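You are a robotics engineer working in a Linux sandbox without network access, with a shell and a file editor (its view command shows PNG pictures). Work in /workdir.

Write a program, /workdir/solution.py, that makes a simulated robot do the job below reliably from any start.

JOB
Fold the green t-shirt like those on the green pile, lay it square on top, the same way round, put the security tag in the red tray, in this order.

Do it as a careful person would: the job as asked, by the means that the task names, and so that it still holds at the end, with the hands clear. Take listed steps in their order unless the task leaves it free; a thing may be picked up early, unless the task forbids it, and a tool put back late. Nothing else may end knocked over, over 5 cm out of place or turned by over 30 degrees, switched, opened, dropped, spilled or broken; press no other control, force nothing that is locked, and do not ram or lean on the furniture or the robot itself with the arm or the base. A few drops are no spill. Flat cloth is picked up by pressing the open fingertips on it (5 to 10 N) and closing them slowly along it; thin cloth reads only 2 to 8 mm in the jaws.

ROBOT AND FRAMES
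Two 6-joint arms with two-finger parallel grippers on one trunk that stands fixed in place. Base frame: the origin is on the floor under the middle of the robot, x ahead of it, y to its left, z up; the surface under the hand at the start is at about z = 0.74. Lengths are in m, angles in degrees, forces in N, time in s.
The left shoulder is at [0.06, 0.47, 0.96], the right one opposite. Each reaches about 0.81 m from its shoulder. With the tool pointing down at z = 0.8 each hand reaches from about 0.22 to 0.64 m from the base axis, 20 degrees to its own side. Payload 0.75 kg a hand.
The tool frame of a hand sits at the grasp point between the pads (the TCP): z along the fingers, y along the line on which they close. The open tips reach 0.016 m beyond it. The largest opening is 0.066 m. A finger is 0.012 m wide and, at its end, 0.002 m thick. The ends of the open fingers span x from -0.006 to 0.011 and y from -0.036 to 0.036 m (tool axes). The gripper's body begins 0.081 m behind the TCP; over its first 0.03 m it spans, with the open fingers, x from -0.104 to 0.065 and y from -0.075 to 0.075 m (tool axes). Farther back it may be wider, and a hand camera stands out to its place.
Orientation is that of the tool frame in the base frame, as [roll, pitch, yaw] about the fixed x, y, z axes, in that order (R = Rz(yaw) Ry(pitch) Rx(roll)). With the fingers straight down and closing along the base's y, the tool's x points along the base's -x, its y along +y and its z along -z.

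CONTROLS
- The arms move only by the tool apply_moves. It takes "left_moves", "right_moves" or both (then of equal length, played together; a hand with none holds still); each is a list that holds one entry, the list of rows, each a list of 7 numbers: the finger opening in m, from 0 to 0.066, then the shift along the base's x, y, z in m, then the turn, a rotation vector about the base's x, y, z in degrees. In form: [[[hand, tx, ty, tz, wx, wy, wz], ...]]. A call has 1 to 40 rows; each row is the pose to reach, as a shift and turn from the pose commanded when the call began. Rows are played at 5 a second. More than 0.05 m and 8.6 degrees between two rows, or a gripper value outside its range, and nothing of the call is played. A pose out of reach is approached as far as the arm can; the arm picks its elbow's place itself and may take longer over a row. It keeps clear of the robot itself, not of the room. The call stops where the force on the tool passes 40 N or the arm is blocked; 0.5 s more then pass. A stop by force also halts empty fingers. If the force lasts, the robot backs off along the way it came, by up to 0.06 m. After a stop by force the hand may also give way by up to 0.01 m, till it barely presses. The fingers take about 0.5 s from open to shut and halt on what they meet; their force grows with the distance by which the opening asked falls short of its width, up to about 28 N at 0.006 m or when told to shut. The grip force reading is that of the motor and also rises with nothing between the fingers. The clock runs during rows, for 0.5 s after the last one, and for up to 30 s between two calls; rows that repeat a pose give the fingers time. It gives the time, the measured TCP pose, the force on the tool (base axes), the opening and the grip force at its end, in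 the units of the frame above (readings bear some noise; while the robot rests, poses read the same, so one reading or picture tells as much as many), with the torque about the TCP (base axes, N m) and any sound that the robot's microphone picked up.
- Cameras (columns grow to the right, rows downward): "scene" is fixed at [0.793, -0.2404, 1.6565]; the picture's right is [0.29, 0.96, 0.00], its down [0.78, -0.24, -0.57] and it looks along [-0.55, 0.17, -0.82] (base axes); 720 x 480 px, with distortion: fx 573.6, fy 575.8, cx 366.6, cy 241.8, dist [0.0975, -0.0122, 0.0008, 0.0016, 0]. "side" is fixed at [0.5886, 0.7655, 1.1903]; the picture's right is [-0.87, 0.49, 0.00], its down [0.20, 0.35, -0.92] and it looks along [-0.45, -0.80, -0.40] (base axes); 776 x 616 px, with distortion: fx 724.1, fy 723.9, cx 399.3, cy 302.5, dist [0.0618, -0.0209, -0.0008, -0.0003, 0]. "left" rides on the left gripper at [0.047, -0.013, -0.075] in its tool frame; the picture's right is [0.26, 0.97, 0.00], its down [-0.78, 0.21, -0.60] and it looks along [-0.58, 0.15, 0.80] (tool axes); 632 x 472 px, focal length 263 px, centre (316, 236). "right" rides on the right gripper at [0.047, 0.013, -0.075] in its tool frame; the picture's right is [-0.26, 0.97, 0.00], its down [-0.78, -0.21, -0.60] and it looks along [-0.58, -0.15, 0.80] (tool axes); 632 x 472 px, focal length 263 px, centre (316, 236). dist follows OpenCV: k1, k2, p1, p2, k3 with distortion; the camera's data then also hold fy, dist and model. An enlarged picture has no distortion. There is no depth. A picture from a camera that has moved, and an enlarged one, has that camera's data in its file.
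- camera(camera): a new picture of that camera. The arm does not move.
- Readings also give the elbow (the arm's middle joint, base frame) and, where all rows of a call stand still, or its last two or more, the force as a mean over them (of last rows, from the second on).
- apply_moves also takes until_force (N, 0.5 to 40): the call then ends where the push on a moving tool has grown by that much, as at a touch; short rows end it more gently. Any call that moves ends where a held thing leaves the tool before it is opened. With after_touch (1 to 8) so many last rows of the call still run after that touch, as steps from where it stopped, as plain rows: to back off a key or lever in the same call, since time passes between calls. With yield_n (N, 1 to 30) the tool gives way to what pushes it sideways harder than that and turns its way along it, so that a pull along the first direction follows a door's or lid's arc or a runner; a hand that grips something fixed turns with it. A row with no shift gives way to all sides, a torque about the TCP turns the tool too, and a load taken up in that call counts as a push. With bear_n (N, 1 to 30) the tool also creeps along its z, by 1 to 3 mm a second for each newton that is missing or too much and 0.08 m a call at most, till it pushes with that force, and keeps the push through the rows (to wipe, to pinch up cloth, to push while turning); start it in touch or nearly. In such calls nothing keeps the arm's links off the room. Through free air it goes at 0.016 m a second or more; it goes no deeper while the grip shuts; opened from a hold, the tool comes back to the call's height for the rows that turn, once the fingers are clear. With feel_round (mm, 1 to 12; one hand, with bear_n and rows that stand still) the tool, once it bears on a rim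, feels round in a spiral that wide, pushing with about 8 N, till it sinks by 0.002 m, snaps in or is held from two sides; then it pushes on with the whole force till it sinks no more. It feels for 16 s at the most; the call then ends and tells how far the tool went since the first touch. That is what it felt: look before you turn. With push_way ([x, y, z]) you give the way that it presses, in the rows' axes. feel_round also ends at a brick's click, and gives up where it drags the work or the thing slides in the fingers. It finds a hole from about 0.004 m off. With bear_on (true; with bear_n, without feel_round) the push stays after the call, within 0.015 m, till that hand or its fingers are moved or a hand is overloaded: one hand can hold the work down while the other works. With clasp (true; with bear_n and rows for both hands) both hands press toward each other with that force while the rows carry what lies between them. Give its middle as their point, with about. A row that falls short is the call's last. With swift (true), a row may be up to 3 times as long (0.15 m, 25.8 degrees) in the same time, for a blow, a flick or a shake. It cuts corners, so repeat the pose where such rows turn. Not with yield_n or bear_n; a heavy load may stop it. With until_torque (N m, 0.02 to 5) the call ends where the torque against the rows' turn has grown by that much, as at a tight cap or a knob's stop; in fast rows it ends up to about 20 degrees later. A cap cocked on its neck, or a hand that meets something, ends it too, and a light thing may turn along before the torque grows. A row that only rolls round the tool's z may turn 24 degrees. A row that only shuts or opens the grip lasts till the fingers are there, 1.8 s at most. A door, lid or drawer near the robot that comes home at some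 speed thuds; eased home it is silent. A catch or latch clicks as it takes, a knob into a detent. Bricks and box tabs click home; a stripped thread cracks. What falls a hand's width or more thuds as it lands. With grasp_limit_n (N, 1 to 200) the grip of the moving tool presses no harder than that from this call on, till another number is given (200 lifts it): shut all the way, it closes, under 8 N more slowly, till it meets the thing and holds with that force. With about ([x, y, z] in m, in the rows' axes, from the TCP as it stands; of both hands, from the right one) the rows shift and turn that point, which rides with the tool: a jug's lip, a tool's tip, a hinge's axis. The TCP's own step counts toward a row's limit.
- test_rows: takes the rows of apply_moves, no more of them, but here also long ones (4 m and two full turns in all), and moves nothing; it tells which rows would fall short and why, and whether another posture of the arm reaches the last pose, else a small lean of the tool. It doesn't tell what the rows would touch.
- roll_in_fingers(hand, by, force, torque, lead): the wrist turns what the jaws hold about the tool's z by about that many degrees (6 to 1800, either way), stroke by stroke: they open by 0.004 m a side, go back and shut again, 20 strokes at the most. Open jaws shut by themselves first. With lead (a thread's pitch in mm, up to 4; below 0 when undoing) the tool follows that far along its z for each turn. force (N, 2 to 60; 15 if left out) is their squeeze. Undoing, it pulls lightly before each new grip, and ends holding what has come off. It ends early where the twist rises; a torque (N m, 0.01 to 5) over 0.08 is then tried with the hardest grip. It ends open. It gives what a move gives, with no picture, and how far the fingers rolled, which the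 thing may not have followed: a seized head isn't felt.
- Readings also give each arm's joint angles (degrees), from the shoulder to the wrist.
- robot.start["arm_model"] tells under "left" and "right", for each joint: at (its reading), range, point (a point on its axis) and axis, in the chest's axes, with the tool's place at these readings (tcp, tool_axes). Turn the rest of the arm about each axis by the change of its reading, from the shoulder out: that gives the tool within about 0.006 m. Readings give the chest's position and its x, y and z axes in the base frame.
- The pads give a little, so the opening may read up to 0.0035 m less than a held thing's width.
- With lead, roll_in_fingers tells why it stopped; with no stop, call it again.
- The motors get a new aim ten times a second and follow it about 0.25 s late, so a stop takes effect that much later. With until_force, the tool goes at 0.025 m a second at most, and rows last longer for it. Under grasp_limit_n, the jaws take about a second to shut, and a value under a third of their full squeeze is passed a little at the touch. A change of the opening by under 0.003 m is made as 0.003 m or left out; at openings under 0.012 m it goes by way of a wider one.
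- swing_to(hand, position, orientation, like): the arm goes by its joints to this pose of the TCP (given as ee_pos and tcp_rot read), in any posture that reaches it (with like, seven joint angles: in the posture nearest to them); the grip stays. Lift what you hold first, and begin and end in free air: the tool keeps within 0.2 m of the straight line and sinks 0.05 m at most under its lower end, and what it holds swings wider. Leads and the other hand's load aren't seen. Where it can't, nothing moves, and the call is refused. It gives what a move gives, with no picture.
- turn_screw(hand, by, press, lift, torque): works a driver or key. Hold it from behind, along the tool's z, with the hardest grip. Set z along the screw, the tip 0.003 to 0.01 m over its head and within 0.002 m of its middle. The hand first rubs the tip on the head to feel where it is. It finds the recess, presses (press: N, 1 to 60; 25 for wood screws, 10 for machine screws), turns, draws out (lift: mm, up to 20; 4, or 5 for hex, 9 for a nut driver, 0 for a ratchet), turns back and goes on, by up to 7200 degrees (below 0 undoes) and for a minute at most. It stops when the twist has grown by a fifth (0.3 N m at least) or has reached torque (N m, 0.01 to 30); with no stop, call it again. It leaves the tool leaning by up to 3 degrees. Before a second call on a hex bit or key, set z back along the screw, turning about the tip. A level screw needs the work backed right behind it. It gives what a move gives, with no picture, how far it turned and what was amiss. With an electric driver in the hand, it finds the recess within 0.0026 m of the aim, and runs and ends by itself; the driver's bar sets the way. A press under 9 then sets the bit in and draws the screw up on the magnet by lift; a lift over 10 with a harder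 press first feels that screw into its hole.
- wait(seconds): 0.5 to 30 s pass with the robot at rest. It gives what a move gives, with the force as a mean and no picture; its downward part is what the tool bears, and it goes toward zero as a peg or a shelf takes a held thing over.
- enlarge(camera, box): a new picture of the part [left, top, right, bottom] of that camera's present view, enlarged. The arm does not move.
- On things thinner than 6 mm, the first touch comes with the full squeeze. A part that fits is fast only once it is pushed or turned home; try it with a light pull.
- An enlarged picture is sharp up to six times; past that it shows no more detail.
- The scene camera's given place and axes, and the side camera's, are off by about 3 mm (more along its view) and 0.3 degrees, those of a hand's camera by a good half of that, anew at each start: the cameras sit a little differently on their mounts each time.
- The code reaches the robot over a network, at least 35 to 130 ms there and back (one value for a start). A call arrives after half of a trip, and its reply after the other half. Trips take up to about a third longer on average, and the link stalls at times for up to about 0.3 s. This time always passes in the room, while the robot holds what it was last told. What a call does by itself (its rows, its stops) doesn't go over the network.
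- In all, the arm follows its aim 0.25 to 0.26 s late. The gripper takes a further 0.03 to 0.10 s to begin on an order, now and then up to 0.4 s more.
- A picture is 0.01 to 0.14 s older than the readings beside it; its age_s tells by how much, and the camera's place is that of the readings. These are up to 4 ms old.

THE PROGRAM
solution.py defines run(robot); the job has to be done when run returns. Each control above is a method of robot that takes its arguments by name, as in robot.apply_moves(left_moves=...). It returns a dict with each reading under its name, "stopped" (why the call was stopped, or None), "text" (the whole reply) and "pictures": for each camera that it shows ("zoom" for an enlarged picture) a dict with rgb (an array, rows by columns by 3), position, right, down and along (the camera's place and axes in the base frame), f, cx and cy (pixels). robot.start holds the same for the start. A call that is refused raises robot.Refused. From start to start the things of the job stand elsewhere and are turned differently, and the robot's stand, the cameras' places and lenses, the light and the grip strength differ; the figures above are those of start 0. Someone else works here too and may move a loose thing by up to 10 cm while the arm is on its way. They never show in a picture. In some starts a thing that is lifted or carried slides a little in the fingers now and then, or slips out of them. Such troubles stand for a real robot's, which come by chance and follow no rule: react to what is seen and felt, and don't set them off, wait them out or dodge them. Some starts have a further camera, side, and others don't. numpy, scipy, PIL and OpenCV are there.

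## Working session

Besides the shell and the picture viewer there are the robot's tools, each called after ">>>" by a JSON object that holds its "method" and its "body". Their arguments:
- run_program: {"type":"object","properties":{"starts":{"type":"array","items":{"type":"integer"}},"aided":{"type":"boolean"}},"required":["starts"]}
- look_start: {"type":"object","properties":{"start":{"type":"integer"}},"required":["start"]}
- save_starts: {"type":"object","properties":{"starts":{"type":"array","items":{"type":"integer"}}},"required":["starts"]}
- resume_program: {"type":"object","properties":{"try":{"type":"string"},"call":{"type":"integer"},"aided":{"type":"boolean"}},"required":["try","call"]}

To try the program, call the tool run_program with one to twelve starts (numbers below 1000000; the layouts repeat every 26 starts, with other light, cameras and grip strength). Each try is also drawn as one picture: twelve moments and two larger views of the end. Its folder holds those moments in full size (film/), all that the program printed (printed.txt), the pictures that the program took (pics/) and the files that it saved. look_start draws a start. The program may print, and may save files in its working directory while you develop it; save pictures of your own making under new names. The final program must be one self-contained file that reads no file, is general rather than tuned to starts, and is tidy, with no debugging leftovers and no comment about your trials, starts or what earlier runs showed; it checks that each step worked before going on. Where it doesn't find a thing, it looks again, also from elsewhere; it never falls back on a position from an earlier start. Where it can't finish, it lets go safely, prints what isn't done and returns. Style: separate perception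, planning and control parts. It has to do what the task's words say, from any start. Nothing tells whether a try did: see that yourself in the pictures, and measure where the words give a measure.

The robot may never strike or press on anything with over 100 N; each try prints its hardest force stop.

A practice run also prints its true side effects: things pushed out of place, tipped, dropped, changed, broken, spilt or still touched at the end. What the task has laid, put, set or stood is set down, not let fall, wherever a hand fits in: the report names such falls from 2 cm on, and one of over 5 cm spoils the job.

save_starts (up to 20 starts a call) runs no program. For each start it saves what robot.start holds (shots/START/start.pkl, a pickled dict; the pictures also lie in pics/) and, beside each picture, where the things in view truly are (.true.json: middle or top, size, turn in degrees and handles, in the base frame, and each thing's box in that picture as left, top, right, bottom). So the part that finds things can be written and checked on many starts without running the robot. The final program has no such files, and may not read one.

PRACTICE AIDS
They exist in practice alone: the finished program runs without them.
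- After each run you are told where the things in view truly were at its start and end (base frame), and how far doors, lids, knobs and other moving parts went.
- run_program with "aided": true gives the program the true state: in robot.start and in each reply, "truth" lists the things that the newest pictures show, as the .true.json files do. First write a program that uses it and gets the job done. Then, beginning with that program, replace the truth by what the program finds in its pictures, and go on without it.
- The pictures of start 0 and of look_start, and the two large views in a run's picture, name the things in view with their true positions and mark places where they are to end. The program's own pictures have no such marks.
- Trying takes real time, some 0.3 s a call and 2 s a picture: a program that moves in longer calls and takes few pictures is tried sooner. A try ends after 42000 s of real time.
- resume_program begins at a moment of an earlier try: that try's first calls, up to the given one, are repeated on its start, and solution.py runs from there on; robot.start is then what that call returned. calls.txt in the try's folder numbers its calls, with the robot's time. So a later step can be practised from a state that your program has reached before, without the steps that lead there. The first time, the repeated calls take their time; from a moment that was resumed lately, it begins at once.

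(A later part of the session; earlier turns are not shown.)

```bash
cd /workdir && cat src/e_job.py
```

```text
# ======================================================================
# The job
# ======================================================================

class Job:
    def __init__(self, robot):
        self.calibration = Calibration()
        self.arms = Arms(robot, self.calibration)
        self.eyes = Eyes(robot, self.arms, self.calibration)
        self.hands = Hands(self.arms, self.eyes)
        self.undone = ["fold the shirt", "lay it square on the pile", "put the tag in the tray"]

    # ---------------------------------------------------------------- looking

    def survey(self):
        views = []
        for index, poses in enumerate(zip(*(survey_poses(hand) for hand in HANDS))):
            self.hands.travel(dict(zip(HANDS, poses)))
            views += [self.eyes.view(name) for name in list(HANDS) + (self.eyes.fixed if index == 3 else [])]
        self.eyes.learn_fingers(views)
        self.calibration.fit(views, 0.09)
        self.table = Table(*table_edges(views))
        views = [view for view in views if view.name in HANDS]
        self.pile = self.pile_home = find_top_shirt(views, find_pile(views))[0]
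        self.pile_top, self.tray_home = PILE_TOP, None
        self.tray, self.tag = self.calibration.things["tray"], self.calibration.things["tag"]
        self.cloth = self.cloth_in(views)

    def views_of(self, x, y):
        """Pictures of a place from above, by the hands that reach there."""
        hands = [hand for hand in HANDS if y * SIDE[hand] > -0.2]
        views = []
        if len(hands) == 2:
            for lean in (0.0, 27.0):
                views += self.hands.views({hand: Hold((x, y + 0.19 * SIDE[hand], 1.08 + lean / 900.0), -98.0 * SIDE[hand], lean)
                                           for hand in HANDS})
        else:
            for aside, yaw in ((-0.09, -60.0), (0.07, 30.0)):
                views += self.hands.views({hand: Hold((max(x - 0.06, 0.3), y - aside * SIDE[hand], 1.08), yaw * SIDE[hand])
                                           for hand in hands})
        return views

    def cloth_in(self, views):
        return find_cloth(views, [block(PILE_SIZE[0] + 0.035, PILE_SIZE[1] + 0.03, self.pile, PILE_TOP + 0.003)])

    def look(self, spot=None):
        """Looks at the shirt anew."""
        x, y = self.table.spread[:2] - [SHIRT_LENGTH / 2, 0.0] if spot is None else spot[:2]
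        self.cloth = self.cloth_in(self.views_of(x, np.clip(y, -0.15, 0.15)))
        return self.cloth

    def find(self, kind, near, views=()):
        """The tray or the tag: in some pictures, else looked for around its last place, else all over the table."""
        state = find_thing(views, kind, near)
        if state is None:
            state = find_thing(self.views_of(*near[:2]), kind, near)
        for y in (-0.45, 0.0, 0.35):
            if state is None:
                state = find_thing(self.views_of(0.45, y), kind)
        if state is None:
            raise Trouble(f"the {kind} is not to be seen")
        return state

    # ---------------------------------------------------------------- the tray, the tag and the pile

    def approach(self, kind, state, hand, stages):
        """Comes down to the tray or the tag through the Holds that stages gives for it; follows it if it has moved."""
        stage, searched = 0, False
        for _ in range(8):
            holds = stages(state)
            if stage == 0:
                self.hands.travel({hand: carrying(hand, *holds[0]), OTHER[hand]: self.hands.resting(OTHER[hand])})
            else:
                self.hands.settle(hand, carrying(hand, *holds[stage]))
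            before, seen = state, find_thing([self.eyes.view(hand)], kind, state)
            if seen is None and not searched:
                state, stage, searched = self.find(kind, state), 0, True
                continue
            state = state if seen is None else seen
            stage = stage + 1 if distance(state[:2], before[:2]) < 0.02 else 0
            if stage == len(holds):
                return state
        raise Trouble(f"the {kind} could not be approached")

    def move_tray(self, goal):
        """Lifts the tray a little by its left wall and sets it down in another frame."""
        def over(frame, spot, z):
            yaw = wrap(2 * frame[2]) / 2
            return Hold(at(placed(spot, (*frame[:2], yaw)), TABLE_Z + z), yaw)

        wall = (0.0, TRAY_SIZE[1] / 2 - 0.003)
        start = self.tray = self.approach("tray", self.tray, "left", lambda frame: [over(frame, (-0.01, 0.01), 0.2)])
        self.tray_home = start if self.tray_home is None else self.tray_home
        self.hands.must({"left": [to(carrying("left", *over(start, wall, 0.055)), 0.04)]})
        self.hands.grasp("left", over(start, wall, 0.013), 0.0005)
        self.hands.bring("left", [over(start, wall, 0.025), over(goal, wall, 0.025)])
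        self.hands.set_down("left", over(goal, wall, 0.015), 0.035)
        self.tray = goal

    def move_tag(self, hand, goal):
        """Carries the tag low over the table to a spot, or into the tray if the goal is that."""
        into_tray = goal is self.tray
        pile, tray = Box(self.pile, PILE_SIZE, self.pile_top + 0.01), Box(self.tray, TRAY_SIZE, TABLE_Z + TRAY_SIZE[2])
        last = (goal, [pile], goal[2]) if into_tray else (goal, [pile, tray], None)

        def stages(tag):
            lean, (yaw, _) = grasp_postures(hand, [(tag, [pile, tray], None), last])
            return [Hold(at(tag, TABLE_Z + z), yaw, lean) for z in (0.12, 0.045)]

        self.tag = self.approach("tag", self.tag, hand, stages)
        lean, yaws = grasp_postures(hand, [(self.tag, [pile, tray], None), last])
        self.hands.grasp(hand, Hold(at(self.tag, TABLE_Z + 0.002), yaws[0], lean), 0.03)
        way = self.table.tag_way(hand, self.tag, goal, pile, tray)
        self.hands.bring(hand, [Hold(point, -90.0 * SIDE[hand] if point[0] < 0.31 and 0 < index < len(way) - 1 else yaw, lean)
                                for index, (point, yaw) in enumerate(zip(way, np.linspace(*yaws, len(way))))])
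        self.tag = np.r_[goal[:2], 0.0]
        self.hands.set_down(hand, Hold(at(goal, TABLE_Z + 0.008), yaws[1], lean), 0.06)

    def look_at_pile(self):
        """Finds the top shirt of the pile near its last place, else all over its side of the table."""
        for x, y in (self.pile[:2], (0.45, -0.15), (0.5, -0.45)):
            found = find_top_shirt(self.views_of(x, y), np.r_[x, y, self.pile[2]])
            if found is not None:
                self.pile = found[0]
                return found[1]
        raise Trouble("the pile is not to be seen")

    def move_pile(self, goal):
        """Slides the pile into a frame."""
        for within in (0.012, 0.015, 0.025, 0.035):
            way, turn = goal[:2] - self.pile[:2], wrap(goal[2] - self.pile[2])
            if np.linalg.norm(way) < within and abs(turn) < 500.0 * within:
                return
            if within == 0.035:
                raise Trouble("the pile did not slide into place")
            self.hands.slide(self.pile, goal[:2] + 0.012 * unit(way), self.pile_top, 1.08 * turn)
            self.pile = goal
            self.look_at_pile()

    def persist(self, step, *args, tries=3):
        """Does a step; after trouble lets go and does it anew."""
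        for left in range(tries, 0, -1):
            try:
                return step(*args)
            except Trouble:
                self.hands.let_go()
                if left == 1:
                    raise

    def make_room(self):
        """Moves the tray, the tag and the pile out of the shirt's way."""
        berth = self.table.tray_berth(self.tray)
        if berth is not None:
            self.persist(self.move_tray, berth)
        aside = self.table.pile_berth(self.pile)
        berth = self.table.tag_berth(self.tag, [self.pile, aside, self.table.pile_dock(aside)])
        if berth is not None:
            self.persist(self.move_tag, "right", berth)
        self.persist(self.move_pile, aside)

    def put_tag_in_tray(self):
        for _ in range(7):
            self.tray, self.tag = self.find("tray", self.tray), self.find("tag", self.tag)
            if (np.abs(seen_from(self.tag[:2], self.tray)) < np.array(TRAY_SIZE[:2]) / 2 - 0.015).all():
                return
            try:
                self.move_tag(*self.table.tag_leg(self.tag, self.tray, self.pile))
            except Trouble:
                self.hands.let_go()
        raise Trouble("the tag did not get into the tray")

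    # ---------------------------------------------------------------- spreading

    def take(self, plan, opening=0.036):
        """Pinches the shirt as a plan says; looks and plans anew if it has moved or is missed."""
        for attempt in range(3):
            pinches = plan(self.cloth)
            if not pinches or None in pinches:
                raise Trouble("the shirt is out of reach")
            views = self.hands.hover(pinches, opening)
            if attempt or all(self.cloth.still_in(view, pinch.spot) for view, pinch in zip(views, pinches)):
                if self.hands.pinch(pinches, opening):
                    return pinches
            if self.hands.holding:
                break
            self.look(self.cloth.centre)
        raise Trouble("the shirt could not be pinched")

    def fetch(self, tip):
        """Slides the heap so that a tip of it comes within the left hand's reach."""
        spot = points_of(self.cloth.field < 0.8 * self.cloth.field.min()).mean(0)
        goal = spot + [max(0.5, self.table.near + 0.22), self.table.y + 0.05] - tip
        self.hands.slide(spot, goal, TABLE_Z + 0.025)
        self.look(goal)

    def stretch(self):
        """Hangs the shirt from a tip, takes the tip farthest from that too, and lays it out between them."""
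        def by_tip(hand, tip):
            return pinch_at(hand, tip + 0.012 * self.cloth.inward(tip))

        first = by_tip("left", self.cloth.tips()[0])
        if first is None or first.lean > 30.0:
            self.fetch(self.cloth.tips()[0])
        first, = self.take(lambda cloth: [by_tip("left", cloth.tips()[0])], 0.044)
        x, y = max(0.48, self.table.near + 0.2), self.table.y
        self.hands.carry({"left": [at(first.spot, 0.9), (x, y - 0.08, 1.23), (x, y - 0.1, 1.19),
                                   (x, y + 0.06, 0.98), (x, y + 0.27, 0.8)]})
        self.cloth = self.cloth_in(self.hands.views({"right": Hold((x - 0.15, y - 0.16, 1.08), 0.0)}))
        held = self.arms.tip("left")[:2]
        second, = self.take(lambda cloth: [by_tip("right", max(cloth.outline, key=lambda p: distance(p, held) - 0.35 * p[0]))], 0.044)
        half = min(0.22, distance(second.spot[:2], held) / 2 + 0.025)
        start = max(self.table.near + 0.02, 0.27)
        path = ((x - 0.06, 0.95), (start, 1.1), (start, 1.06), (start + 0.15, 0.92), (start + 0.35, 0.765))
        self.hands.carry({hand: [(ahead, y + SIDE[hand] * half, z) for ahead, z in path] for hand in HANDS})
        if TURN_IN:
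            self.hands.carry({hand: [(start + 0.35 - back, y + SIDE[hand] * (half - inward), z)
                                     for back, inward, z in ((0.005, 0.03, 0.8), (0.015, 0.08, 0.8), (0.025, 0.115, 0.775))]
                              for hand in TURN_IN}, 0.14)
        self.hands.release(opening=0.04)

    def hem(self):
        """The frame of the hem, if it lies straight and toward the robot."""
        misfit, hem = min([item for item in self.cloth.hems() if abs(wrap(item[1][2])) < 40], key=lambda item: item[0],
                          default=(1.0, None))
        return hem if misfit < 0.008 else None

    def lay_by_hem(self, hem):
        """Lifts the shirt by the corners of its hem and draws it out flat toward the robot."""
        self.take(lambda cloth: hem_pinches(cloth, hem))
        span = HEM_WIDTH - 0.034
        y, end = self.table.y, self.table.spread[0] - SHIRT_LENGTH + 0.02
        top = TABLE_Z + SHIRT_LENGTH + 0.025
        far, farther = farthest_for_both(y, span, top), farthest_for_both(y, span, top - 0.06)
        path = ((hem[0] + 0.05, 0.86, 0), (far - 0.2, top - 0.1, 0), (far - 0.1, top, 0), (far, top, 0),
                (farther, top - 0.06, 0), ((farther + end) / 2 + 0.02, 0.93, 20), (end + 0.05, 0.785, 15),
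                (end, TABLE_Z + 0.015, 0))
        self.hands.carry({hand: [Hold((x, y + SIDE[hand] * span / 2, z), -90.0 * SIDE[hand], lean, 0.0)
                                 for x, z, lean in path] for hand in HANDS})
        self.hands.release((-0.008, 0.0))

    def spread(self):
        """Works on the shirt until it lies flat, face down, with its hem toward the robot; returns its frame."""
        for tries in range(6):
            hem = self.hem()
            if hem is None:
                self.stretch()
            else:
                self.lay_by_hem(hem)
            cloth = self.look()
            if hem is not None:
                frame = cloth.fit(cloth.collar_end(self.table.spread))
                if (cloth.share(placed(BODY_OUTLINE, frame)) > 0.9 and not cloth.printed
                        and (cloth.collar_depth(frame) > 0.006 or tries > 2)):
                    return frame
        raise Trouble("the shirt did not spread")

    # ---------------------------------------------------------------- folding

    def fold_in(self, frame, side, part):
        """Folds in what stands out on a part of one side; tells whether anything did."""
        move = side_fold(self.cloth, frame, side, part, self.table.near)
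        if move is None:
            return False
        pinch, goal = move
        self.take(lambda cloth: [pinch])
        start, goal = self.arms.tip(pinch.hand), at(goal, TABLE_Z + (0.03 if side < 0 and part is not HEM else 0.018))
        self.hands.carry({pinch.hand: arc(start, goal, max(0.4 * distance(start, goal), 0.025))}, 0.16)
        self.hands.release(0.012 * unit(goal - start)[:2])
        self.look()
        return True

    def fold_sides(self, frame):
        """Folds both sides in, so that a strip as wide as the pile is left; returns its frame."""
        folded = set()
        for part in (SLEEVE, HEM, ANYWHERE):
            if part is HEM:
                frame = self.push_on(frame)
            for side in (1, -1):
                if self.fold_in(frame, side, part):
                    folded |= {side} if part is SLEEVE else set()
                    frame = self.cloth.fit(frame, folded)
        return self.push_on(frame)

    def push_on(self, frame):
        """Slides the shirt away from the robot if its hem lies too near to be pinched; returns its frame."""
        hem = frame[0] - SHIRT_LENGTH
        if hem > max(self.table.near - 0.015, NEAREST_X - 0.03):
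            return frame
        shift = np.array([max(self.table.near + 0.03, NEAREST_X + 0.01) - hem, 0.0])
        spot = placed([-0.14, 0.0], frame)
        spot[0] = min(spot[0], 0.61 - shift[0])
        self.hands.slide(spot, spot + shift, TABLE_Z + 0.015)
        return self.look().fit(frame + np.r_[shift, 0.0], (1, -1))

    def fold_half(self, frame):
        """Lays the hem on the shoulders; returns the frame of the package, x toward its collar."""
        for _ in range(2):
            frame, _ = self.cloth.strip(frame)
            pinches = self.take(lambda cloth: end_pinches(cloth, frame, -0.38, -1, 0.01, max(NEAREST_X, self.table.near + 0.008)))
            paths = half_fold(self.cloth, frame, pinches)
            self.hands.carry(paths, 0.14)
            self.hands.release(0.012 * direction(frame[2]))
            package, size = self.look(paths["left"][-1].tip[:2] - [0.08, 0.07]).box(frame[2])
            if size[0] < 0.3:
                return package
            frame = self.cloth.fit(frame, (1, -1))
        raise Trouble("the shirt did not fold in half")

    # ---------------------------------------------------------------- stacking

    def turn_round(self, package):
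        """Slides the package nearer and turns its crease away from the robot; returns its frame, x toward the crease."""
        self.hands.slide(package, self.table.turning, TABLE_Z + 0.012)
        package = self.look(self.table.turning).box(package[2])[0] + [0.0, 0.0, -180.0]
        for goal in (self.table.turning, self.table.lifting, self.table.lifting):
            turn = wrap(goal[2] - package[2])
            if distance(package[:2], goal[:2]) > 0.025 or abs(turn) > 14.0:
                self.hands.slide(package, goal, TABLE_Z + 0.012, 1.08 * turn)
                package = self.look(goal).box(goal[2])[0]
        return package

    def lay_on_pile(self, package):
        """Lifts the package by its crease and draws it onto the pile from beyond, collar side up."""
        def plan(cloth):
            return end_pinches(cloth, cloth.box(package[2])[0], 0.05, 1, 0.01)

        if plan(self.cloth) is None:
            raise Trouble("the folded shirt is out of reach")
        self.move_pile(self.table.pile_dock(self.pile, hull(self.cloth.outline), plan(self.cloth)[1]))
        pinches = self.take(plan, 0.044)
        self.hands.carry(onto_pile(*self.cloth.box(package[2]), pinches, self.pile), 0.12)
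        self.hands.release(-0.012 * direction(self.pile[2]), 0.03)
        beneath, self.pile_top = self.pile, PILE_TOP + 0.02
        self.check_stack(beneath, self.look_at_pile())

    def check_stack(self, beneath, height):
        if height < PILE_TOP + 0.003:
            raise Trouble("the shirt does not lie on the pile")

    def put_back(self):
        """Returns the pile and the tray to their places."""
        self.persist(self.move_pile, self.pile_home)
        if self.tray_home is not None:
            self.persist(self.move_tray, self.tray_home)

    def do(self):
        self.survey()
        try:
            self.make_room()
            package = self.fold_half(self.fold_sides(self.spread()))
            self.undone.pop(0)
            self.lay_on_pile(self.turn_round(package))
            self.undone.pop(0)
        except Trouble:
            self.hands.let_go()
            raise
        finally:
            self.put_back()
        self.put_tag_in_tray()
        self.undone.pop(0)


TURN_IN = ["right"]


def run(robot):
    job = Job(robot)
    try:
        job.do()
    except (Trouble, robot.Refused) as trouble:
        print(f"Not done: {'; '.join(job.undone)} ({trouble})")
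        job.hands.let_go()
    job.hands.travel({hand: job.hands.resting(hand) for hand in HANDS})
```

```bash
cd /workdir && cat src/b_vision.py
```

```text
# ======================================================================
# Perception: pictures and maps of the table
# ======================================================================

UNKNOWN, PLAIN, GREEN, RED, ORANGE, BLUE, GREY = range(7)
CELL = 0.002
MAP_ORIGIN = np.array([0.08, -0.9])
MAP_SHAPE = (470, 860)


def disc(radius):
    return cv2.getStructuringElement(cv2.MORPH_ELLIPSE, (2 * int(radius) + 1,) * 2)


def grown(mask, radius):
    return cv2.dilate(mask.astype(np.uint8), disc(radius)) > 0


def opened(mask, radius):
    return cv2.morphologyEx(mask.astype(np.uint8), cv2.MORPH_OPEN, disc(radius)) > 0


def closed(mask, radius):
    return cv2.morphologyEx(mask.astype(np.uint8), cv2.MORPH_CLOSE, disc(radius)) > 0


def blobs(mask, least):
    """The connected parts of a mask with at least so many pixels, the largest first."""
    count, labels, stats, _ = cv2.connectedComponentsWithStats(mask.astype(np.uint8))
    order = sorted(range(1, count), key=lambda i: -stats[i, cv2.CC_STAT_AREA])
    return [labels == i for i in order if stats[i, cv2.CC_STAT_AREA] >= least]


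def round_part(mask):
    """The thickest part of a mask, without the tails that shadows add to it."""
    mask = ndimage.binary_fill_holes(closed(mask, 2))
    thick = blobs(opened(mask, 0.7 * cv2.distanceTransform(mask.astype(np.uint8), cv2.DIST_L2, 5).max()), 1)
    return thick[0] if thick else mask


def colour_classes(image):
    """Classes of the pixels of an image that is scaled so that the table reads 1."""
    r, g, b = image.transpose(2, 0, 1)
    top = image.max(2)
    classes = np.full(top.shape, UNKNOWN, np.uint8)
    classes[top > 0.2] = GREY
    classes[top > 0.62] = PLAIN
    classes[(g > 1.24 * np.maximum(r, b)) & (g - np.maximum(r, b) > 0.03)] = GREEN
    classes[(b > 1.45 * r) & (b > 1.15 * g) & (b - r > 0.1)] = BLUE
    warm = (r > 1.45 * b) & (r > 1.25 * g) & (r - b > 0.15)
    classes[warm & (r > 1.5 * g)] = RED
    classes[warm & (g > 1.45 * b) & (r > 0.55)] = ORANGE
    return classes


class View:
    """A picture with the pose of its camera and the colour class of each pixel."""

    def __init__(self, name, picture, read=None):
        self.name, self.read = name, read
        self.given = Pose(np.array(picture["position"], float),
                          np.column_stack([picture[key] for key in ("right", "down", "along")]))
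        self.pose = self.given
        self.focal = np.array([picture["f"], picture.get("fy", picture["f"])])
        self.centre = np.array([picture["cx"], picture["cy"]])
        self.dist = np.array(picture.get("dist", np.zeros(5)), float)
        self.image = picture["rgb"].astype(np.float32) / self.white(picture["rgb"])
        self.classes = colour_classes(cv2.GaussianBlur(self.image, (0, 0), 0.7))
        self.hidden = np.zeros(self.classes.shape, bool)

    def white(self, rgb):
        """The colour that the pale table has in this picture."""
        pixels = np.indices(rgb.shape[:2])[::-1, ::6, ::6].reshape(2, -1).T
        colours = rgb[pixels[:, 1], pixels[:, 0]].astype(np.float32) + 1.0
        spots = self.on_plane(pixels.astype(float), TABLE_Z)
        pale = (colours.min(1) > 0.62 * colours.max(1)) & (colours.max(1) > 0.45 * np.percentile(colours, 99.5))
        on_table = pale & (np.abs(spots - [0.6, -0.05]) < [0.3, 0.55]).all(1)
        colours = colours[on_table if on_table.sum() > 100 else pale] if pale.sum() > 20 else np.full((1, 3), 200.0)
        level = colours.sum(1)
        return np.median(colours[level >= np.percentile(level, 40)], axis=0).astype(np.float32)

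    def hide(self, mask):
        self.hidden |= mask
        self.classes[mask] = UNKNOWN

    def covered_by(self, solids):
        """The pixels that convex solids, each given by its corners, take up."""
        mask = np.zeros(self.classes.shape, np.uint8)
        for corners in solids:
            local = (corners - self.pose.p) @ self.pose.R
            if local[:, 2].max() > 0.03:
                pixels = local[:, :2] / np.maximum(local[:, 2:], 0.01) * self.focal + self.centre
                cv2.fillConvexPoly(mask, cv2.convexHull(pixels.astype(np.int32)), 1)
        return mask > 0

    def project(self, points, pose=None):
        """Pixel coordinates of points; those behind or far beside the camera come out negative."""
        pose = pose or self.pose
        local = (np.asarray(points) - pose.p) @ pose.R
        xy = local[..., :2] / np.maximum(local[..., 2:], 1e-3)
        r2 = (xy ** 2).sum(-1, keepdims=True)
        if self.dist.any():
            k1, k2, p1, p2 = self.dist[:4]
            xy = xy * (1 + k1 * r2 + k2 * r2 ** 2 + 2 * (xy @ [p2, p1])[..., None]) + r2 * [p2, p1]
        return np.where(r2 < 4.0, xy * self.focal + self.centre - 0.5, -99.0)

    def rays(self, pixels):
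        matrix = np.array([[self.focal[0], 0, self.centre[0]], [0, self.focal[1], self.centre[1]], [0, 0, 1]])
        xy = cv2.undistortPoints(np.reshape(pixels, (-1, 1, 2)) + 0.5, matrix, self.dist)[:, 0]
        return np.column_stack([xy, np.ones(len(xy))]) @ self.pose.R.T

    def on_plane(self, pixels, z):
        rays = self.rays(pixels)
        return (self.pose.p + rays * (z - self.pose.p[2]) / np.minimum(rays[:, 2:], -1e-3))[:, :2]

    def sample(self, layer, points, mode=cv2.INTER_NEAREST):
        """The values of a layer of this picture at a grid of points; zero outside of the picture."""
        return cv2.remap(layer, self.project(points).astype(np.float32), None, mode)


def map_points(z):
    cells = np.indices(MAP_SHAPE, np.float32).transpose(1, 2, 0)
    return np.dstack([cells * CELL + MAP_ORIGIN, np.full(MAP_SHAPE, z)]).astype(np.float32)


def points_of(mask):
    return np.argwhere(mask) * CELL + MAP_ORIGIN


def cells_of(points):
    return (np.asarray(points) - MAP_ORIGIN) / CELL


def value_at(layer, points):
    cells = np.moveaxis(cells_of(points), -1, 0)
    values = ndimage.map_coordinates(layer.astype(np.float32, copy=False), cells.reshape(2, -1),
                                     order=1, mode="nearest")
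    return values.reshape(cells.shape[1:])


def region(polygon):
    mask = np.zeros(MAP_SHAPE, np.uint8)
    cv2.fillPoly(mask, [np.round(cells_of(polygon)[:, ::-1] * 16).astype(np.int32)], 1, shift=4)
    return mask > 0


def rectangle(length, width, frame=(0.0, 0.0, 0.0)):
    return placed(np.array([[1, 1], [-1, 1], [-1, -1], [1, -1]]) * [length / 2, width / 2], frame)


def signed_distance(mask):
    """Distance to the outline of a mask in metres, negative inside."""
    inside, outside = (cv2.distanceTransform(m.astype(np.uint8), cv2.DIST_L2, 5) for m in (mask, ~mask))
    return np.where(mask, 0.5 - inside, outside - 0.5).astype(np.float32) * np.float32(CELL)


def outline_of(mask):
    contours, _ = cv2.findContours(mask.astype(np.uint8), cv2.RETR_EXTERNAL, cv2.CHAIN_APPROX_NONE)
    return max(contours, key=len)[:, 0, ::-1] * CELL + MAP_ORIGIN


def colour_map(views, colours, z, solids=()):
    """Where the plane at height z has one of some colours in nearly all views."""
    points = map_points(z)
    votes, against = np.zeros(MAP_SHAPE, np.float32), np.zeros(MAP_SHAPE, np.float32)
    for view in views:
        classes = view.sample(np.where(view.covered_by(solids), np.uint8(UNKNOWN), view.classes), points)
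        weight = ((view.pose.p[2] - z) / np.linalg.norm(points - view.pose.p, axis=2)) ** 6
        match = np.isin(classes, colours)
        votes += weight * match
        against += weight * ~match * np.choose(classes, (0.0, 1.0, 1.0, 1.0, 1.0, 1.0, 0.3))
    return votes > 1.5 * against + 1e-4


# ======================================================================
# Perception: the tray, the tag, and the arms' errors measured on them
# ======================================================================

TRAY_SIZE = (0.14, 0.10, 0.03)
TAG_RADIUS, TAG_HEIGHT = 0.023, 0.023
PILE_SIZE, PILE_TOP = (0.229, 0.189), TABLE_Z + 0.062
PRINT_BACK = 0.045          # the orange print lies this far behind the middle of a folded shirt
HALF_FOLDED = np.array([(0.098, 0.0), (0.112, 0.045), (0.088, 0.091), (-0.114, 0.091), (-0.114, 0.0)])
RIM = np.array([direction(angle) for angle in range(0, 360, 30)])

Sighting = namedtuple("Sighting", "view kind spot pixel directions extents")


def rounded_rectangle(length, width, radius, z):
    ring = np.array([direction(angle + 0.01) for angle in range(0, 360, 15)])
    points = ring * radius + np.sign(ring) * [length / 2 - radius, width / 2 - radius]
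    return np.column_stack([points, np.full(len(points), z)])


SHAPES = {
    "tray": np.vstack([rounded_rectangle(*TRAY_SIZE[:2], 0.012, TABLE_Z + TRAY_SIZE[2]),
                       rounded_rectangle(TRAY_SIZE[0] - 0.006, TRAY_SIZE[1] - 0.006, 0.012, TABLE_Z)]),
    "tag": np.vstack([rounded_rectangle(2 * r, 2 * r, r, TABLE_Z + z) for r, z in
                      ((0.02, 0.0), (TAG_RADIUS, 0.005), (0.006, TAG_HEIGHT))]),
}


def sighting(view, kind, blob, z, whole):
    """A blob with its place on the plane z and its extents in the directions where nothing hides it."""
    pixels = np.argwhere(blob)[:, ::-1].astype(float)
    spots = view.on_plane(pixels[::max(1, len(pixels) // 300)], z)
    spot = spots.mean(0)
    if not (0.15 < spot[0] < 1.1 and abs(spot[1]) < 0.95) or kind == "tag" and (spot[0] > 0.75 or spot[1] > 0.6):
        return None, 0.0
    blocked = grown(np.pad(view.hidden | (view.classes == UNKNOWN) & ~grown(blob, 3), 1, constant_values=True), 4)
    blocked = blocked[1:-1, 1:-1]
    extents = pixels @ RIM.T
    free = np.array([not blocked[blob][extents[:, i] > extents[:, i].max() - 1].any() for i in range(len(RIM))])
    if free.sum() < (len(RIM) if whole else 5):
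        return None, 0.0
    area = cv2.contourArea(cv2.convexHull(spots.astype(np.float32)))
    return Sighting(view, kind, spot, pixels.mean(0), RIM[free], extents.max(0)[free] + 0.3), area


def sightings_in(view):
    """What looks like the tray, the tag or the orange print of a pile."""
    found = []
    for blob in blobs(closed(view.classes == RED, 2), 150)[:4]:
        seen, area = sighting(view, "tray", blob, TABLE_Z + 0.02, False)
        if 0.006 < area < 0.03:
            found.append(seen)
    dull = (view.classes == GREY) | (view.classes == UNKNOWN) & ~view.hidden
    level = view.image.mean(2)
    for blob in [blob for blob in blobs(opened(dull, 2), 40)[:25] if blob.sum() < 30000]:
        around = np.bincount(view.classes[grown(blob, 7) & ~grown(blob, 4)], minlength=7)
        core = blob & (level < (np.median(level[blob]) + 0.8) / 2)
        if around[PLAIN] < 0.9 * around.sum():
            if around[[PLAIN, RED]].sum() < 0.6 * around.sum() or around[[PLAIN, RED, GREEN]].sum() < 0.85 * around.sum():
                continue
            core = round_part(blob & (level < (np.percentile(level[blob], 25) + 0.65) / 2))
        if core.any():
            seen, area = sighting(view, "tag", core, TABLE_Z + 0.008, True)
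            if 0.0009 < area < 0.004:
                found.append(seen)
    for blob in blobs(view.classes == ORANGE, 12)[:6]:
        around = view.classes[grown(blob, 8) & ~grown(blob, 4)]
        for kind, colour in (("green print", GREEN), ("blue print", BLUE)):
            if (around == colour).mean() > 0.55:
                seen, area = sighting(view, kind, blob, TABLE_Z + 0.07, True)
                if 0.0003 < area < 0.004:
                    found.append(seen)
    return found


def agreeing(sightings, kind, within):
    """The largest group of sightings of a kind that lie close together."""
    same = [s for s in sightings if s.kind == kind]
    return max(([s for s in same if distance(s.spot, t.spot) < within] for t in same), key=len, default=[])


def misfit(seen, state, camera):
    """Pixel errors of a sighting of a thing at (x, y, yaw), or of a print at (x, y, z)."""
    if seen.kind not in SHAPES:
        return 2.0 * (seen.view.project(state, camera) - seen.pixel)
    points = SHAPES[seen.kind] @ rot_z(state[2]).T + at(state, 0.0)
    return 0.7 * ((seen.view.project(points, camera) @ seen.directions.T).max(0) - seen.extents)


def locate(group):
    """The state of the one thing that a group of sightings shows."""
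    spot = np.median([s.spot for s in group], axis=0)
    thirds, scale = {"tray": ((0.0, 60.0, 120.0), 5.0), "tag": ((0.0,), 5.0)}.get(group[0].kind, ((PILE_TOP,), 0.01))
    fits = [least_squares(lambda x: np.concatenate([misfit(s, x, s.view.pose) for s in group]
                                                   + [[0.01 * (x[2] - third) / scale]]),
                          np.r_[spot, third], loss="soft_l1", x_scale=[0.01, 0.01, scale]) for third in thirds]
    return min(fits, key=lambda fit: fit.cost).x


def find_thing(views, kind, near=None, within=0.16):
    """The state of the tray, the tag or a print, if it is seen near a place; else None."""
    sightings = [s for view in views for s in sightings_in(view) if near is None or distance(s.spot, near[:2]) < within]
    group = agreeing(sightings, kind, 0.05)
    return locate(group) if group else None


class Calibration:
    """The errors of both arms and of the fixed cameras, fitted to sightings of things at rest."""

    ARM_SPREAD = np.r_[1.0, 1.0, 1.5, 4.0, 3.0, 3.0, [0.2] * 3, [0.002] * 3]
    MOUNT_SPREAD = np.r_[[0.3] * 3, [0.003] * 3]

    def __init__(self):
        self.arms = {hand: ArmErrors(hand) for hand in HANDS}
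        self.mounts = {}
        self.things = {}
        self.error = np.inf

    def camera(self, view, q=None):
        if view.name in HANDS:
            return self.arms[view.name].camera(view.read, view.given, q)
        mount = self.mounts.get(view.name, np.zeros(6))
        return Pose(view.given.p + mount[3:], turn_matrix(mount[:3]) @ view.given.R)

    def fit(self, views, within):
        sightings = [s for view in views for s in sightings_in(view)]
        groups = {kind: agreeing(sightings, kind, within) for kind in ("tray", "tag", "green print", "blue print")}
        groups = {kind: group for kind, group in groups.items() if len(group) >= 2}
        if not groups:
            return
        fixed = sorted({view.name for view in views} - set(HANDS))
        joints = {view: inverse(view.name, view.read) for view in views if view.name in HANDS}
        guess = np.concatenate([locate(group) if kind in SHAPES else
                                at(np.median([s.spot for s in group], axis=0), PILE_TOP) for kind, group in groups.items()])
        spread = np.concatenate([self.ARM_SPREAD] * 2 + [self.MOUNT_SPREAD] * len(fixed)
                                + [[0.2, 0.2, 90.0 if kind in SHAPES else 0.03] for kind in groups])
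        first = len(spread) - len(guess)

        def residuals(x):
            values = x * spread
            self.arms = {hand: ArmErrors(hand, values[12 * i:12 * i + 12]) for i, hand in enumerate(HANDS)}
            self.mounts = dict(zip(fixed, values[24:first].reshape(-1, 6)))
            self.things = dict(zip(groups, (guess + values[first:]).reshape(-1, 3)))
            cameras = {view: self.camera(view, joints.get(view)) for view in views}
            errors = [misfit(s, self.things[s.kind], cameras[s.view]) for group in groups.values() for s in group]
            return np.concatenate(errors + [x])

        x = np.zeros(len(spread))
        for loss, scale in (("soft_l1", 15.0), ("soft_l1", 3.0), ("cauchy", 2.0)):
            x = least_squares(residuals, x, loss=loss, f_scale=scale, ftol=1e-3, max_nfev=10).x
        self.error = float(np.mean(np.abs(residuals(x)[:-len(spread)])))
        for view in views:
            view.pose = self.camera(view)


# ======================================================================
# Perception: the table and the pile
# ======================================================================

def table_edges(views):
    """The near and the left edge of the table: straight steps in brightness on which the views agree."""
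    points = map_points(TABLE_Z)
    steps, counts = np.zeros((2,) + MAP_SHAPE), np.zeros((2,) + MAP_SHAPE)
    for view in views:
        level = np.log(cv2.GaussianBlur(view.sample(view.image.mean(2), points, cv2.INTER_LINEAR), (0, 0), 1.0) + 0.05)
        usable = ~grown(view.sample(np.uint8(~view.hidden & np.isin(view.classes, (UNKNOWN, PLAIN, GREY))), points) == 0, 5)
        for axis in (0, 1):
            steps[axis] += usable * np.clip(np.roll(level, -3, axis) - np.roll(level, 3, axis), -0.12, 0.12)
            counts[axis] += usable
    x, y = points[:, 0, 0], points[0, :, 1]
    along_y, along_x = np.abs(y + 0.05) < 0.42, np.abs(x - 0.5) < 0.2
    near = steps[0][:, along_y].sum(1) / (counts[0][:, along_y].sum(1) + 400)
    side = steps[1][along_x].sum(0) / (counts[1][along_x].sum(0) + 100)
    near, side = (ndimage.gaussian_filter1d(profile, 1.5) for profile in (near, side))

    def first_step(places, strength):
        strong = np.flatnonzero(strength > max(0.03, 0.45 * strength.max()))
        return places[strong[0]] if len(strong) else places[-1]

    return (float(first_step(x[x < 0.42][::-1], near[x < 0.42][::-1])),
            float(first_step(y[y > 0.3], -side[y > 0.3])))


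def block(length, width, frame, top):
    """The corners of a box that stands on the table."""
    return np.array([at(corner, z) for corner in rectangle(length, width, frame) for z in (TABLE_Z, top)])


def fit_outline(field, points, guess, spread=(0.05, 0.05, 20.0), scale=0.004):
    """The frame near a guess that puts points on the outline whose signed distance is the field."""
    def residuals(x):
        return np.r_[value_at(field, placed(points, guess + x * spread)) / scale, 0.7 * x]

    x = np.zeros(3)
    for loss, width in (("soft_l1", 2.0), ("cauchy", 1.0)):
        x = least_squares(residuals, x, loss=loss, f_scale=width, diff_step=None, jac="3-point", max_nfev=40).x
    return guess + x * spread


def along_path(corners, step=0.01):
    """Points at even steps along a chain of corners."""
    corners = np.asarray(corners, float)
    return np.vstack([np.linspace(a, b, max(2, int(distance(a, b) / step) + 1))[:-1]
                      for a, b in zip(corners[:-1], corners[1:])] + [corners[-1:]])


def green_patches(views, z, solids=()):
    """The patches of green cloth with their prints, the largest first."""
    mask = colour_map(views, (GREEN, ORANGE), z, solids)
    return [ndimage.binary_fill_holes(blob) for blob in blobs(opened(closed(mask, 2), 1), 500)]


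def find_pile(views):
    """The rough frame of the pile's top shirt, x toward its collar: the green block around a print. Or None."""
    z = PILE_TOP - 0.006
    field = signed_distance(np.any(green_patches(views, z) + [np.zeros(MAP_SHAPE, bool)], axis=0))
    shape = along_path(both_halves(HALF_FOLDED))
    frames = [np.r_[points_of(blob).mean(0) + PRINT_BACK * direction(yaw), yaw]
              for blob in blobs(colour_map(views, (ORANGE,), z), 60) for yaw in np.arange(-180.0, 180.0, 2.0)]
    misfits = [np.minimum(np.abs(value_at(field, placed(shape, frame))), 0.02).mean() for frame in frames]
    return frames[np.argmin(misfits)] if frames and min(misfits) < 0.012 else None


def find_top_shirt(views, near):
    """The frame and the height of the folded shirt whose print is seen near a frame; None if there is none."""
    place = placed([-PRINT_BACK, 0.0], near)
    group = agreeing([s for view in views for s in sightings_in(view) if distance(s.spot, place) < 0.16], "green print", 0.06)
    if not group:
        return None
    spot = locate(group)
    strokes = [[(0.022, 0.0), (0.05, 0.0)], [(0.022, 0.0), (0.046, 0.021)], [(0.022, 0.0), (0.046, -0.021)],
               [(-0.048, -0.055), (-0.048, 0.055)]]
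    pale_print = np.vstack([along_path(stroke, 0.004) for stroke in strokes])
    yaws, scores = near[2] + np.arange(-45.0, 45.5), 0.0
    for seen in group:
        view, centre = seen.view, seen.view.on_plane(seen.pixel, spot[2])[0]
        points = np.array([[at(point, spot[2]) for point in placed(pale_print, (*centre, yaw))] for yaw in yaws])
        pale = cv2.GaussianBlur(view.image.min(2) * ~view.hidden, (0, 0), 1.5)
        scores = scores + view.sample(pale, points, cv2.INTER_LINEAR).mean(1)
    yaw = yaws[np.argmax(scores)] + 1.0
    return np.r_[spot[:2] + PRINT_BACK * direction(yaw), yaw], spot[2]


# ======================================================================
# Perception: the shirt
# ======================================================================

# Half of the flat shirt's outline. The frame sits between the collar's points, with x away from the hem.
SHIRT_LENGTH, HEM_WIDTH = 0.43, 0.314
FOLD = PILE_SIZE[1] / 2
HALF_SHIRT = np.array([(-0.014, 0.0), (-0.011, 0.028), (0.0, 0.045), (-0.012, 0.057), (-0.045, 0.13),
                       (-0.105, 0.24), (-0.19, 0.195), (-0.188, 0.16), (-SHIRT_LENGTH, HEM_WIDTH / 2),
                       (-SHIRT_LENGTH, 0.0)])


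def both_halves(points):
    return np.vstack([points, np.asarray(points)[::-1] * [1, -1]])


class Cloth:
    """The loose shirt as it is seen from above."""

    def __init__(self, mask, printed):
        self.mask, self.printed = mask, printed
        self.field = signed_distance(mask)
        self.outline = outline_of(mask)
        self.centre = points_of(mask).mean(0)
        self.area = mask.sum() * CELL ** 2

    def share(self, polygon):
        """The part of a polygon that the cloth covers."""
        inside = region(polygon)
        return (inside & self.mask).sum() / max(inside.sum(), 1)

    def inward(self, point, radius=0.03):
        """The way into the cloth from a point of its outline."""
        cells = points_of(self.mask)
        return unit(cells[np.linalg.norm(cells - point, axis=1) < radius].mean(0) - point)

    def tips(self):
        """The points that stand out from the bulk, the sharpest first."""
        out = value_at(signed_distance(opened(self.mask, 0.045 / CELL)), self.outline)
        out = ndimage.gaussian_filter1d(out + 0.1 * np.linalg.norm(self.outline - self.centre, axis=1), 2, mode="wrap")
        peaks = np.flatnonzero(out == ndimage.maximum_filter1d(out, 41, mode="wrap"))
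        return self.outline[peaks[np.argsort(-out[peaks])]]

    def hems(self):
        """Frames of straight edges as wide as the hem with square sides, x into the cloth, with their misfit."""
        half = HEM_WIDTH / 2
        shape = along_path([(0.12, half), (0.0, half), (0.0, -half), (0.12, -half)])
        found = []
        for yaw in range(0, 360, 20):
            local = seen_from(self.outline, (0.0, 0.0, yaw))
            end = local[local[:, 0] < local[:, 0].min() + 0.08]
            guess = np.r_[placed([local[:, 0].min() + 0.02, (end[:, 1].min() + end[:, 1].max()) / 2], (0, 0, yaw)), yaw]
            frame = fit_outline(self.field, shape, guess)
            misfit = np.minimum(np.abs(value_at(self.field, placed(shape, frame))), 0.03).mean()
            if all(distance(frame[:2], other[:2]) > 0.05 for _, other in found):
                found.append((misfit, frame))
        return sorted(found, key=lambda item: item[0])

    def corner(self, frame, way):
        """The point of the outline that lies farthest out one way, near the origin of a frame."""
        near = self.outline[np.linalg.norm(self.outline - frame[:2], axis=1) < 0.07]
        return near[np.argmax(seen_from(near, frame) @ way)] if len(near) else np.asarray(frame[:2])

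    def fit(self, guess, folded=()):
        """The frame of the spread shirt, of which the sides given as +1 or -1 are folded in."""
        crease = along_path([(-0.05, FOLD), (-0.3, FOLD)])
        side = np.vstack([along_path(HALF_SHIRT[3:5]), along_path([HALF_SHIRT[7], (-0.38, HEM_WIDTH / 2)])])
        collar = along_path(np.vstack([HALF_SHIRT[:4], [(-0.022, 0.08)]]), 0.004)
        shape = np.vstack([np.vstack([collar, crease if sign in folded else side]) * [1, sign] for sign in (1, -1)])
        return fit_outline(self.field, shape, guess)

    def collar_end(self, frame):
        """A frame moved along its axis to the far end of the cloth."""
        local = seen_from(points_of(self.mask), frame)
        local = local[np.abs(local[:, 1]) < max(0.15, np.abs(local[:, 1]).min() + 0.05)]
        end = local[:, 0].max()
        shoulders = local[local[:, 0] > end - 0.04, 1]
        return np.r_[placed([end, (shoulders.min() + shoulders.max()) / 2], frame), frame[2]]

    def edge(self, frame, point, way):
        """The last point of cloth on the ray from a point along a way, all in a frame."""
        ray = np.asarray(point) + np.outer(np.arange(0.3, -0.05, -CELL / 2), way)
        return ray[np.argmax(value_at(self.field, placed(ray, frame)) < 0)]

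    def collar_depth(self, frame):
        """How far the lower of the collar's points stands out beyond the neck between them."""
        ends = [np.array([self.edge(frame, (-0.05, v), (1.0, 0.0))[0] for v in np.linspace(*span, 9)])
                for span in ((-0.064, -0.03), (-0.02, 0.02), (0.03, 0.064))]
        return min(ends[0].max(), ends[2].max()) - np.median(ends[1])

    def strip(self, frame):
        """The frame on the middle line of the shirt with its sides folded in, and its widths along it."""
        lengths = np.linspace(-0.06, -0.38, 17)
        sides = np.array([[self.edge(frame, (u, 0.0), (0.0, side))[1] for u in lengths] for side in (1, -1)])
        slope, offset = np.polyfit(lengths, sides.mean(0), 1)
        return np.r_[placed([0.0, offset], frame), frame[2] + np.degrees(np.arctan(slope))], sides[0] - sides[1]

    def box(self, yaw):
        """The frame and size of the rectangle, turned about as given, that fits the cloth best."""
        def tightest(angle):
            local = seen_from(self.outline, (0.0, 0.0, angle))
            low, high = np.percentile(local, (4, 96), axis=0)
            return np.prod(high - low), np.r_[placed((low + high) / 2, (0.0, 0.0, angle)), angle], high - low

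        return min((tightest(angle) for angle in yaw + np.arange(-40.0, 40.5)), key=lambda box: box[0])[1:]

    def still_in(self, view, spot):
        """Whether a picture shows the cloth around a spot where it was."""
        cells = spot[:2] + CELL * 2 * (np.indices((31, 31)).transpose(1, 2, 0) - 15)
        classes = view.sample(view.classes, np.dstack([cells, np.full(cells.shape[:2], spot[2] + 0.004)]))
        depth = value_at(self.field, cells)
        return ((classes == PLAIN) & (depth < -0.012) | (classes == GREEN) & (depth > 0.03)).mean() < 0.08


def find_cloth(views, solids, z=TABLE_Z + 0.004):
    """The largest patch of green on the table beside some solids, or None."""
    patches = [p for p in green_patches(views, z, solids) if points_of(p)[:, 0].mean() < 0.85]
    if not patches:
        return None
    return Cloth(patches[0], (colour_map(views, (ORANGE,), z, solids) & patches[0]).sum() > 30)
```

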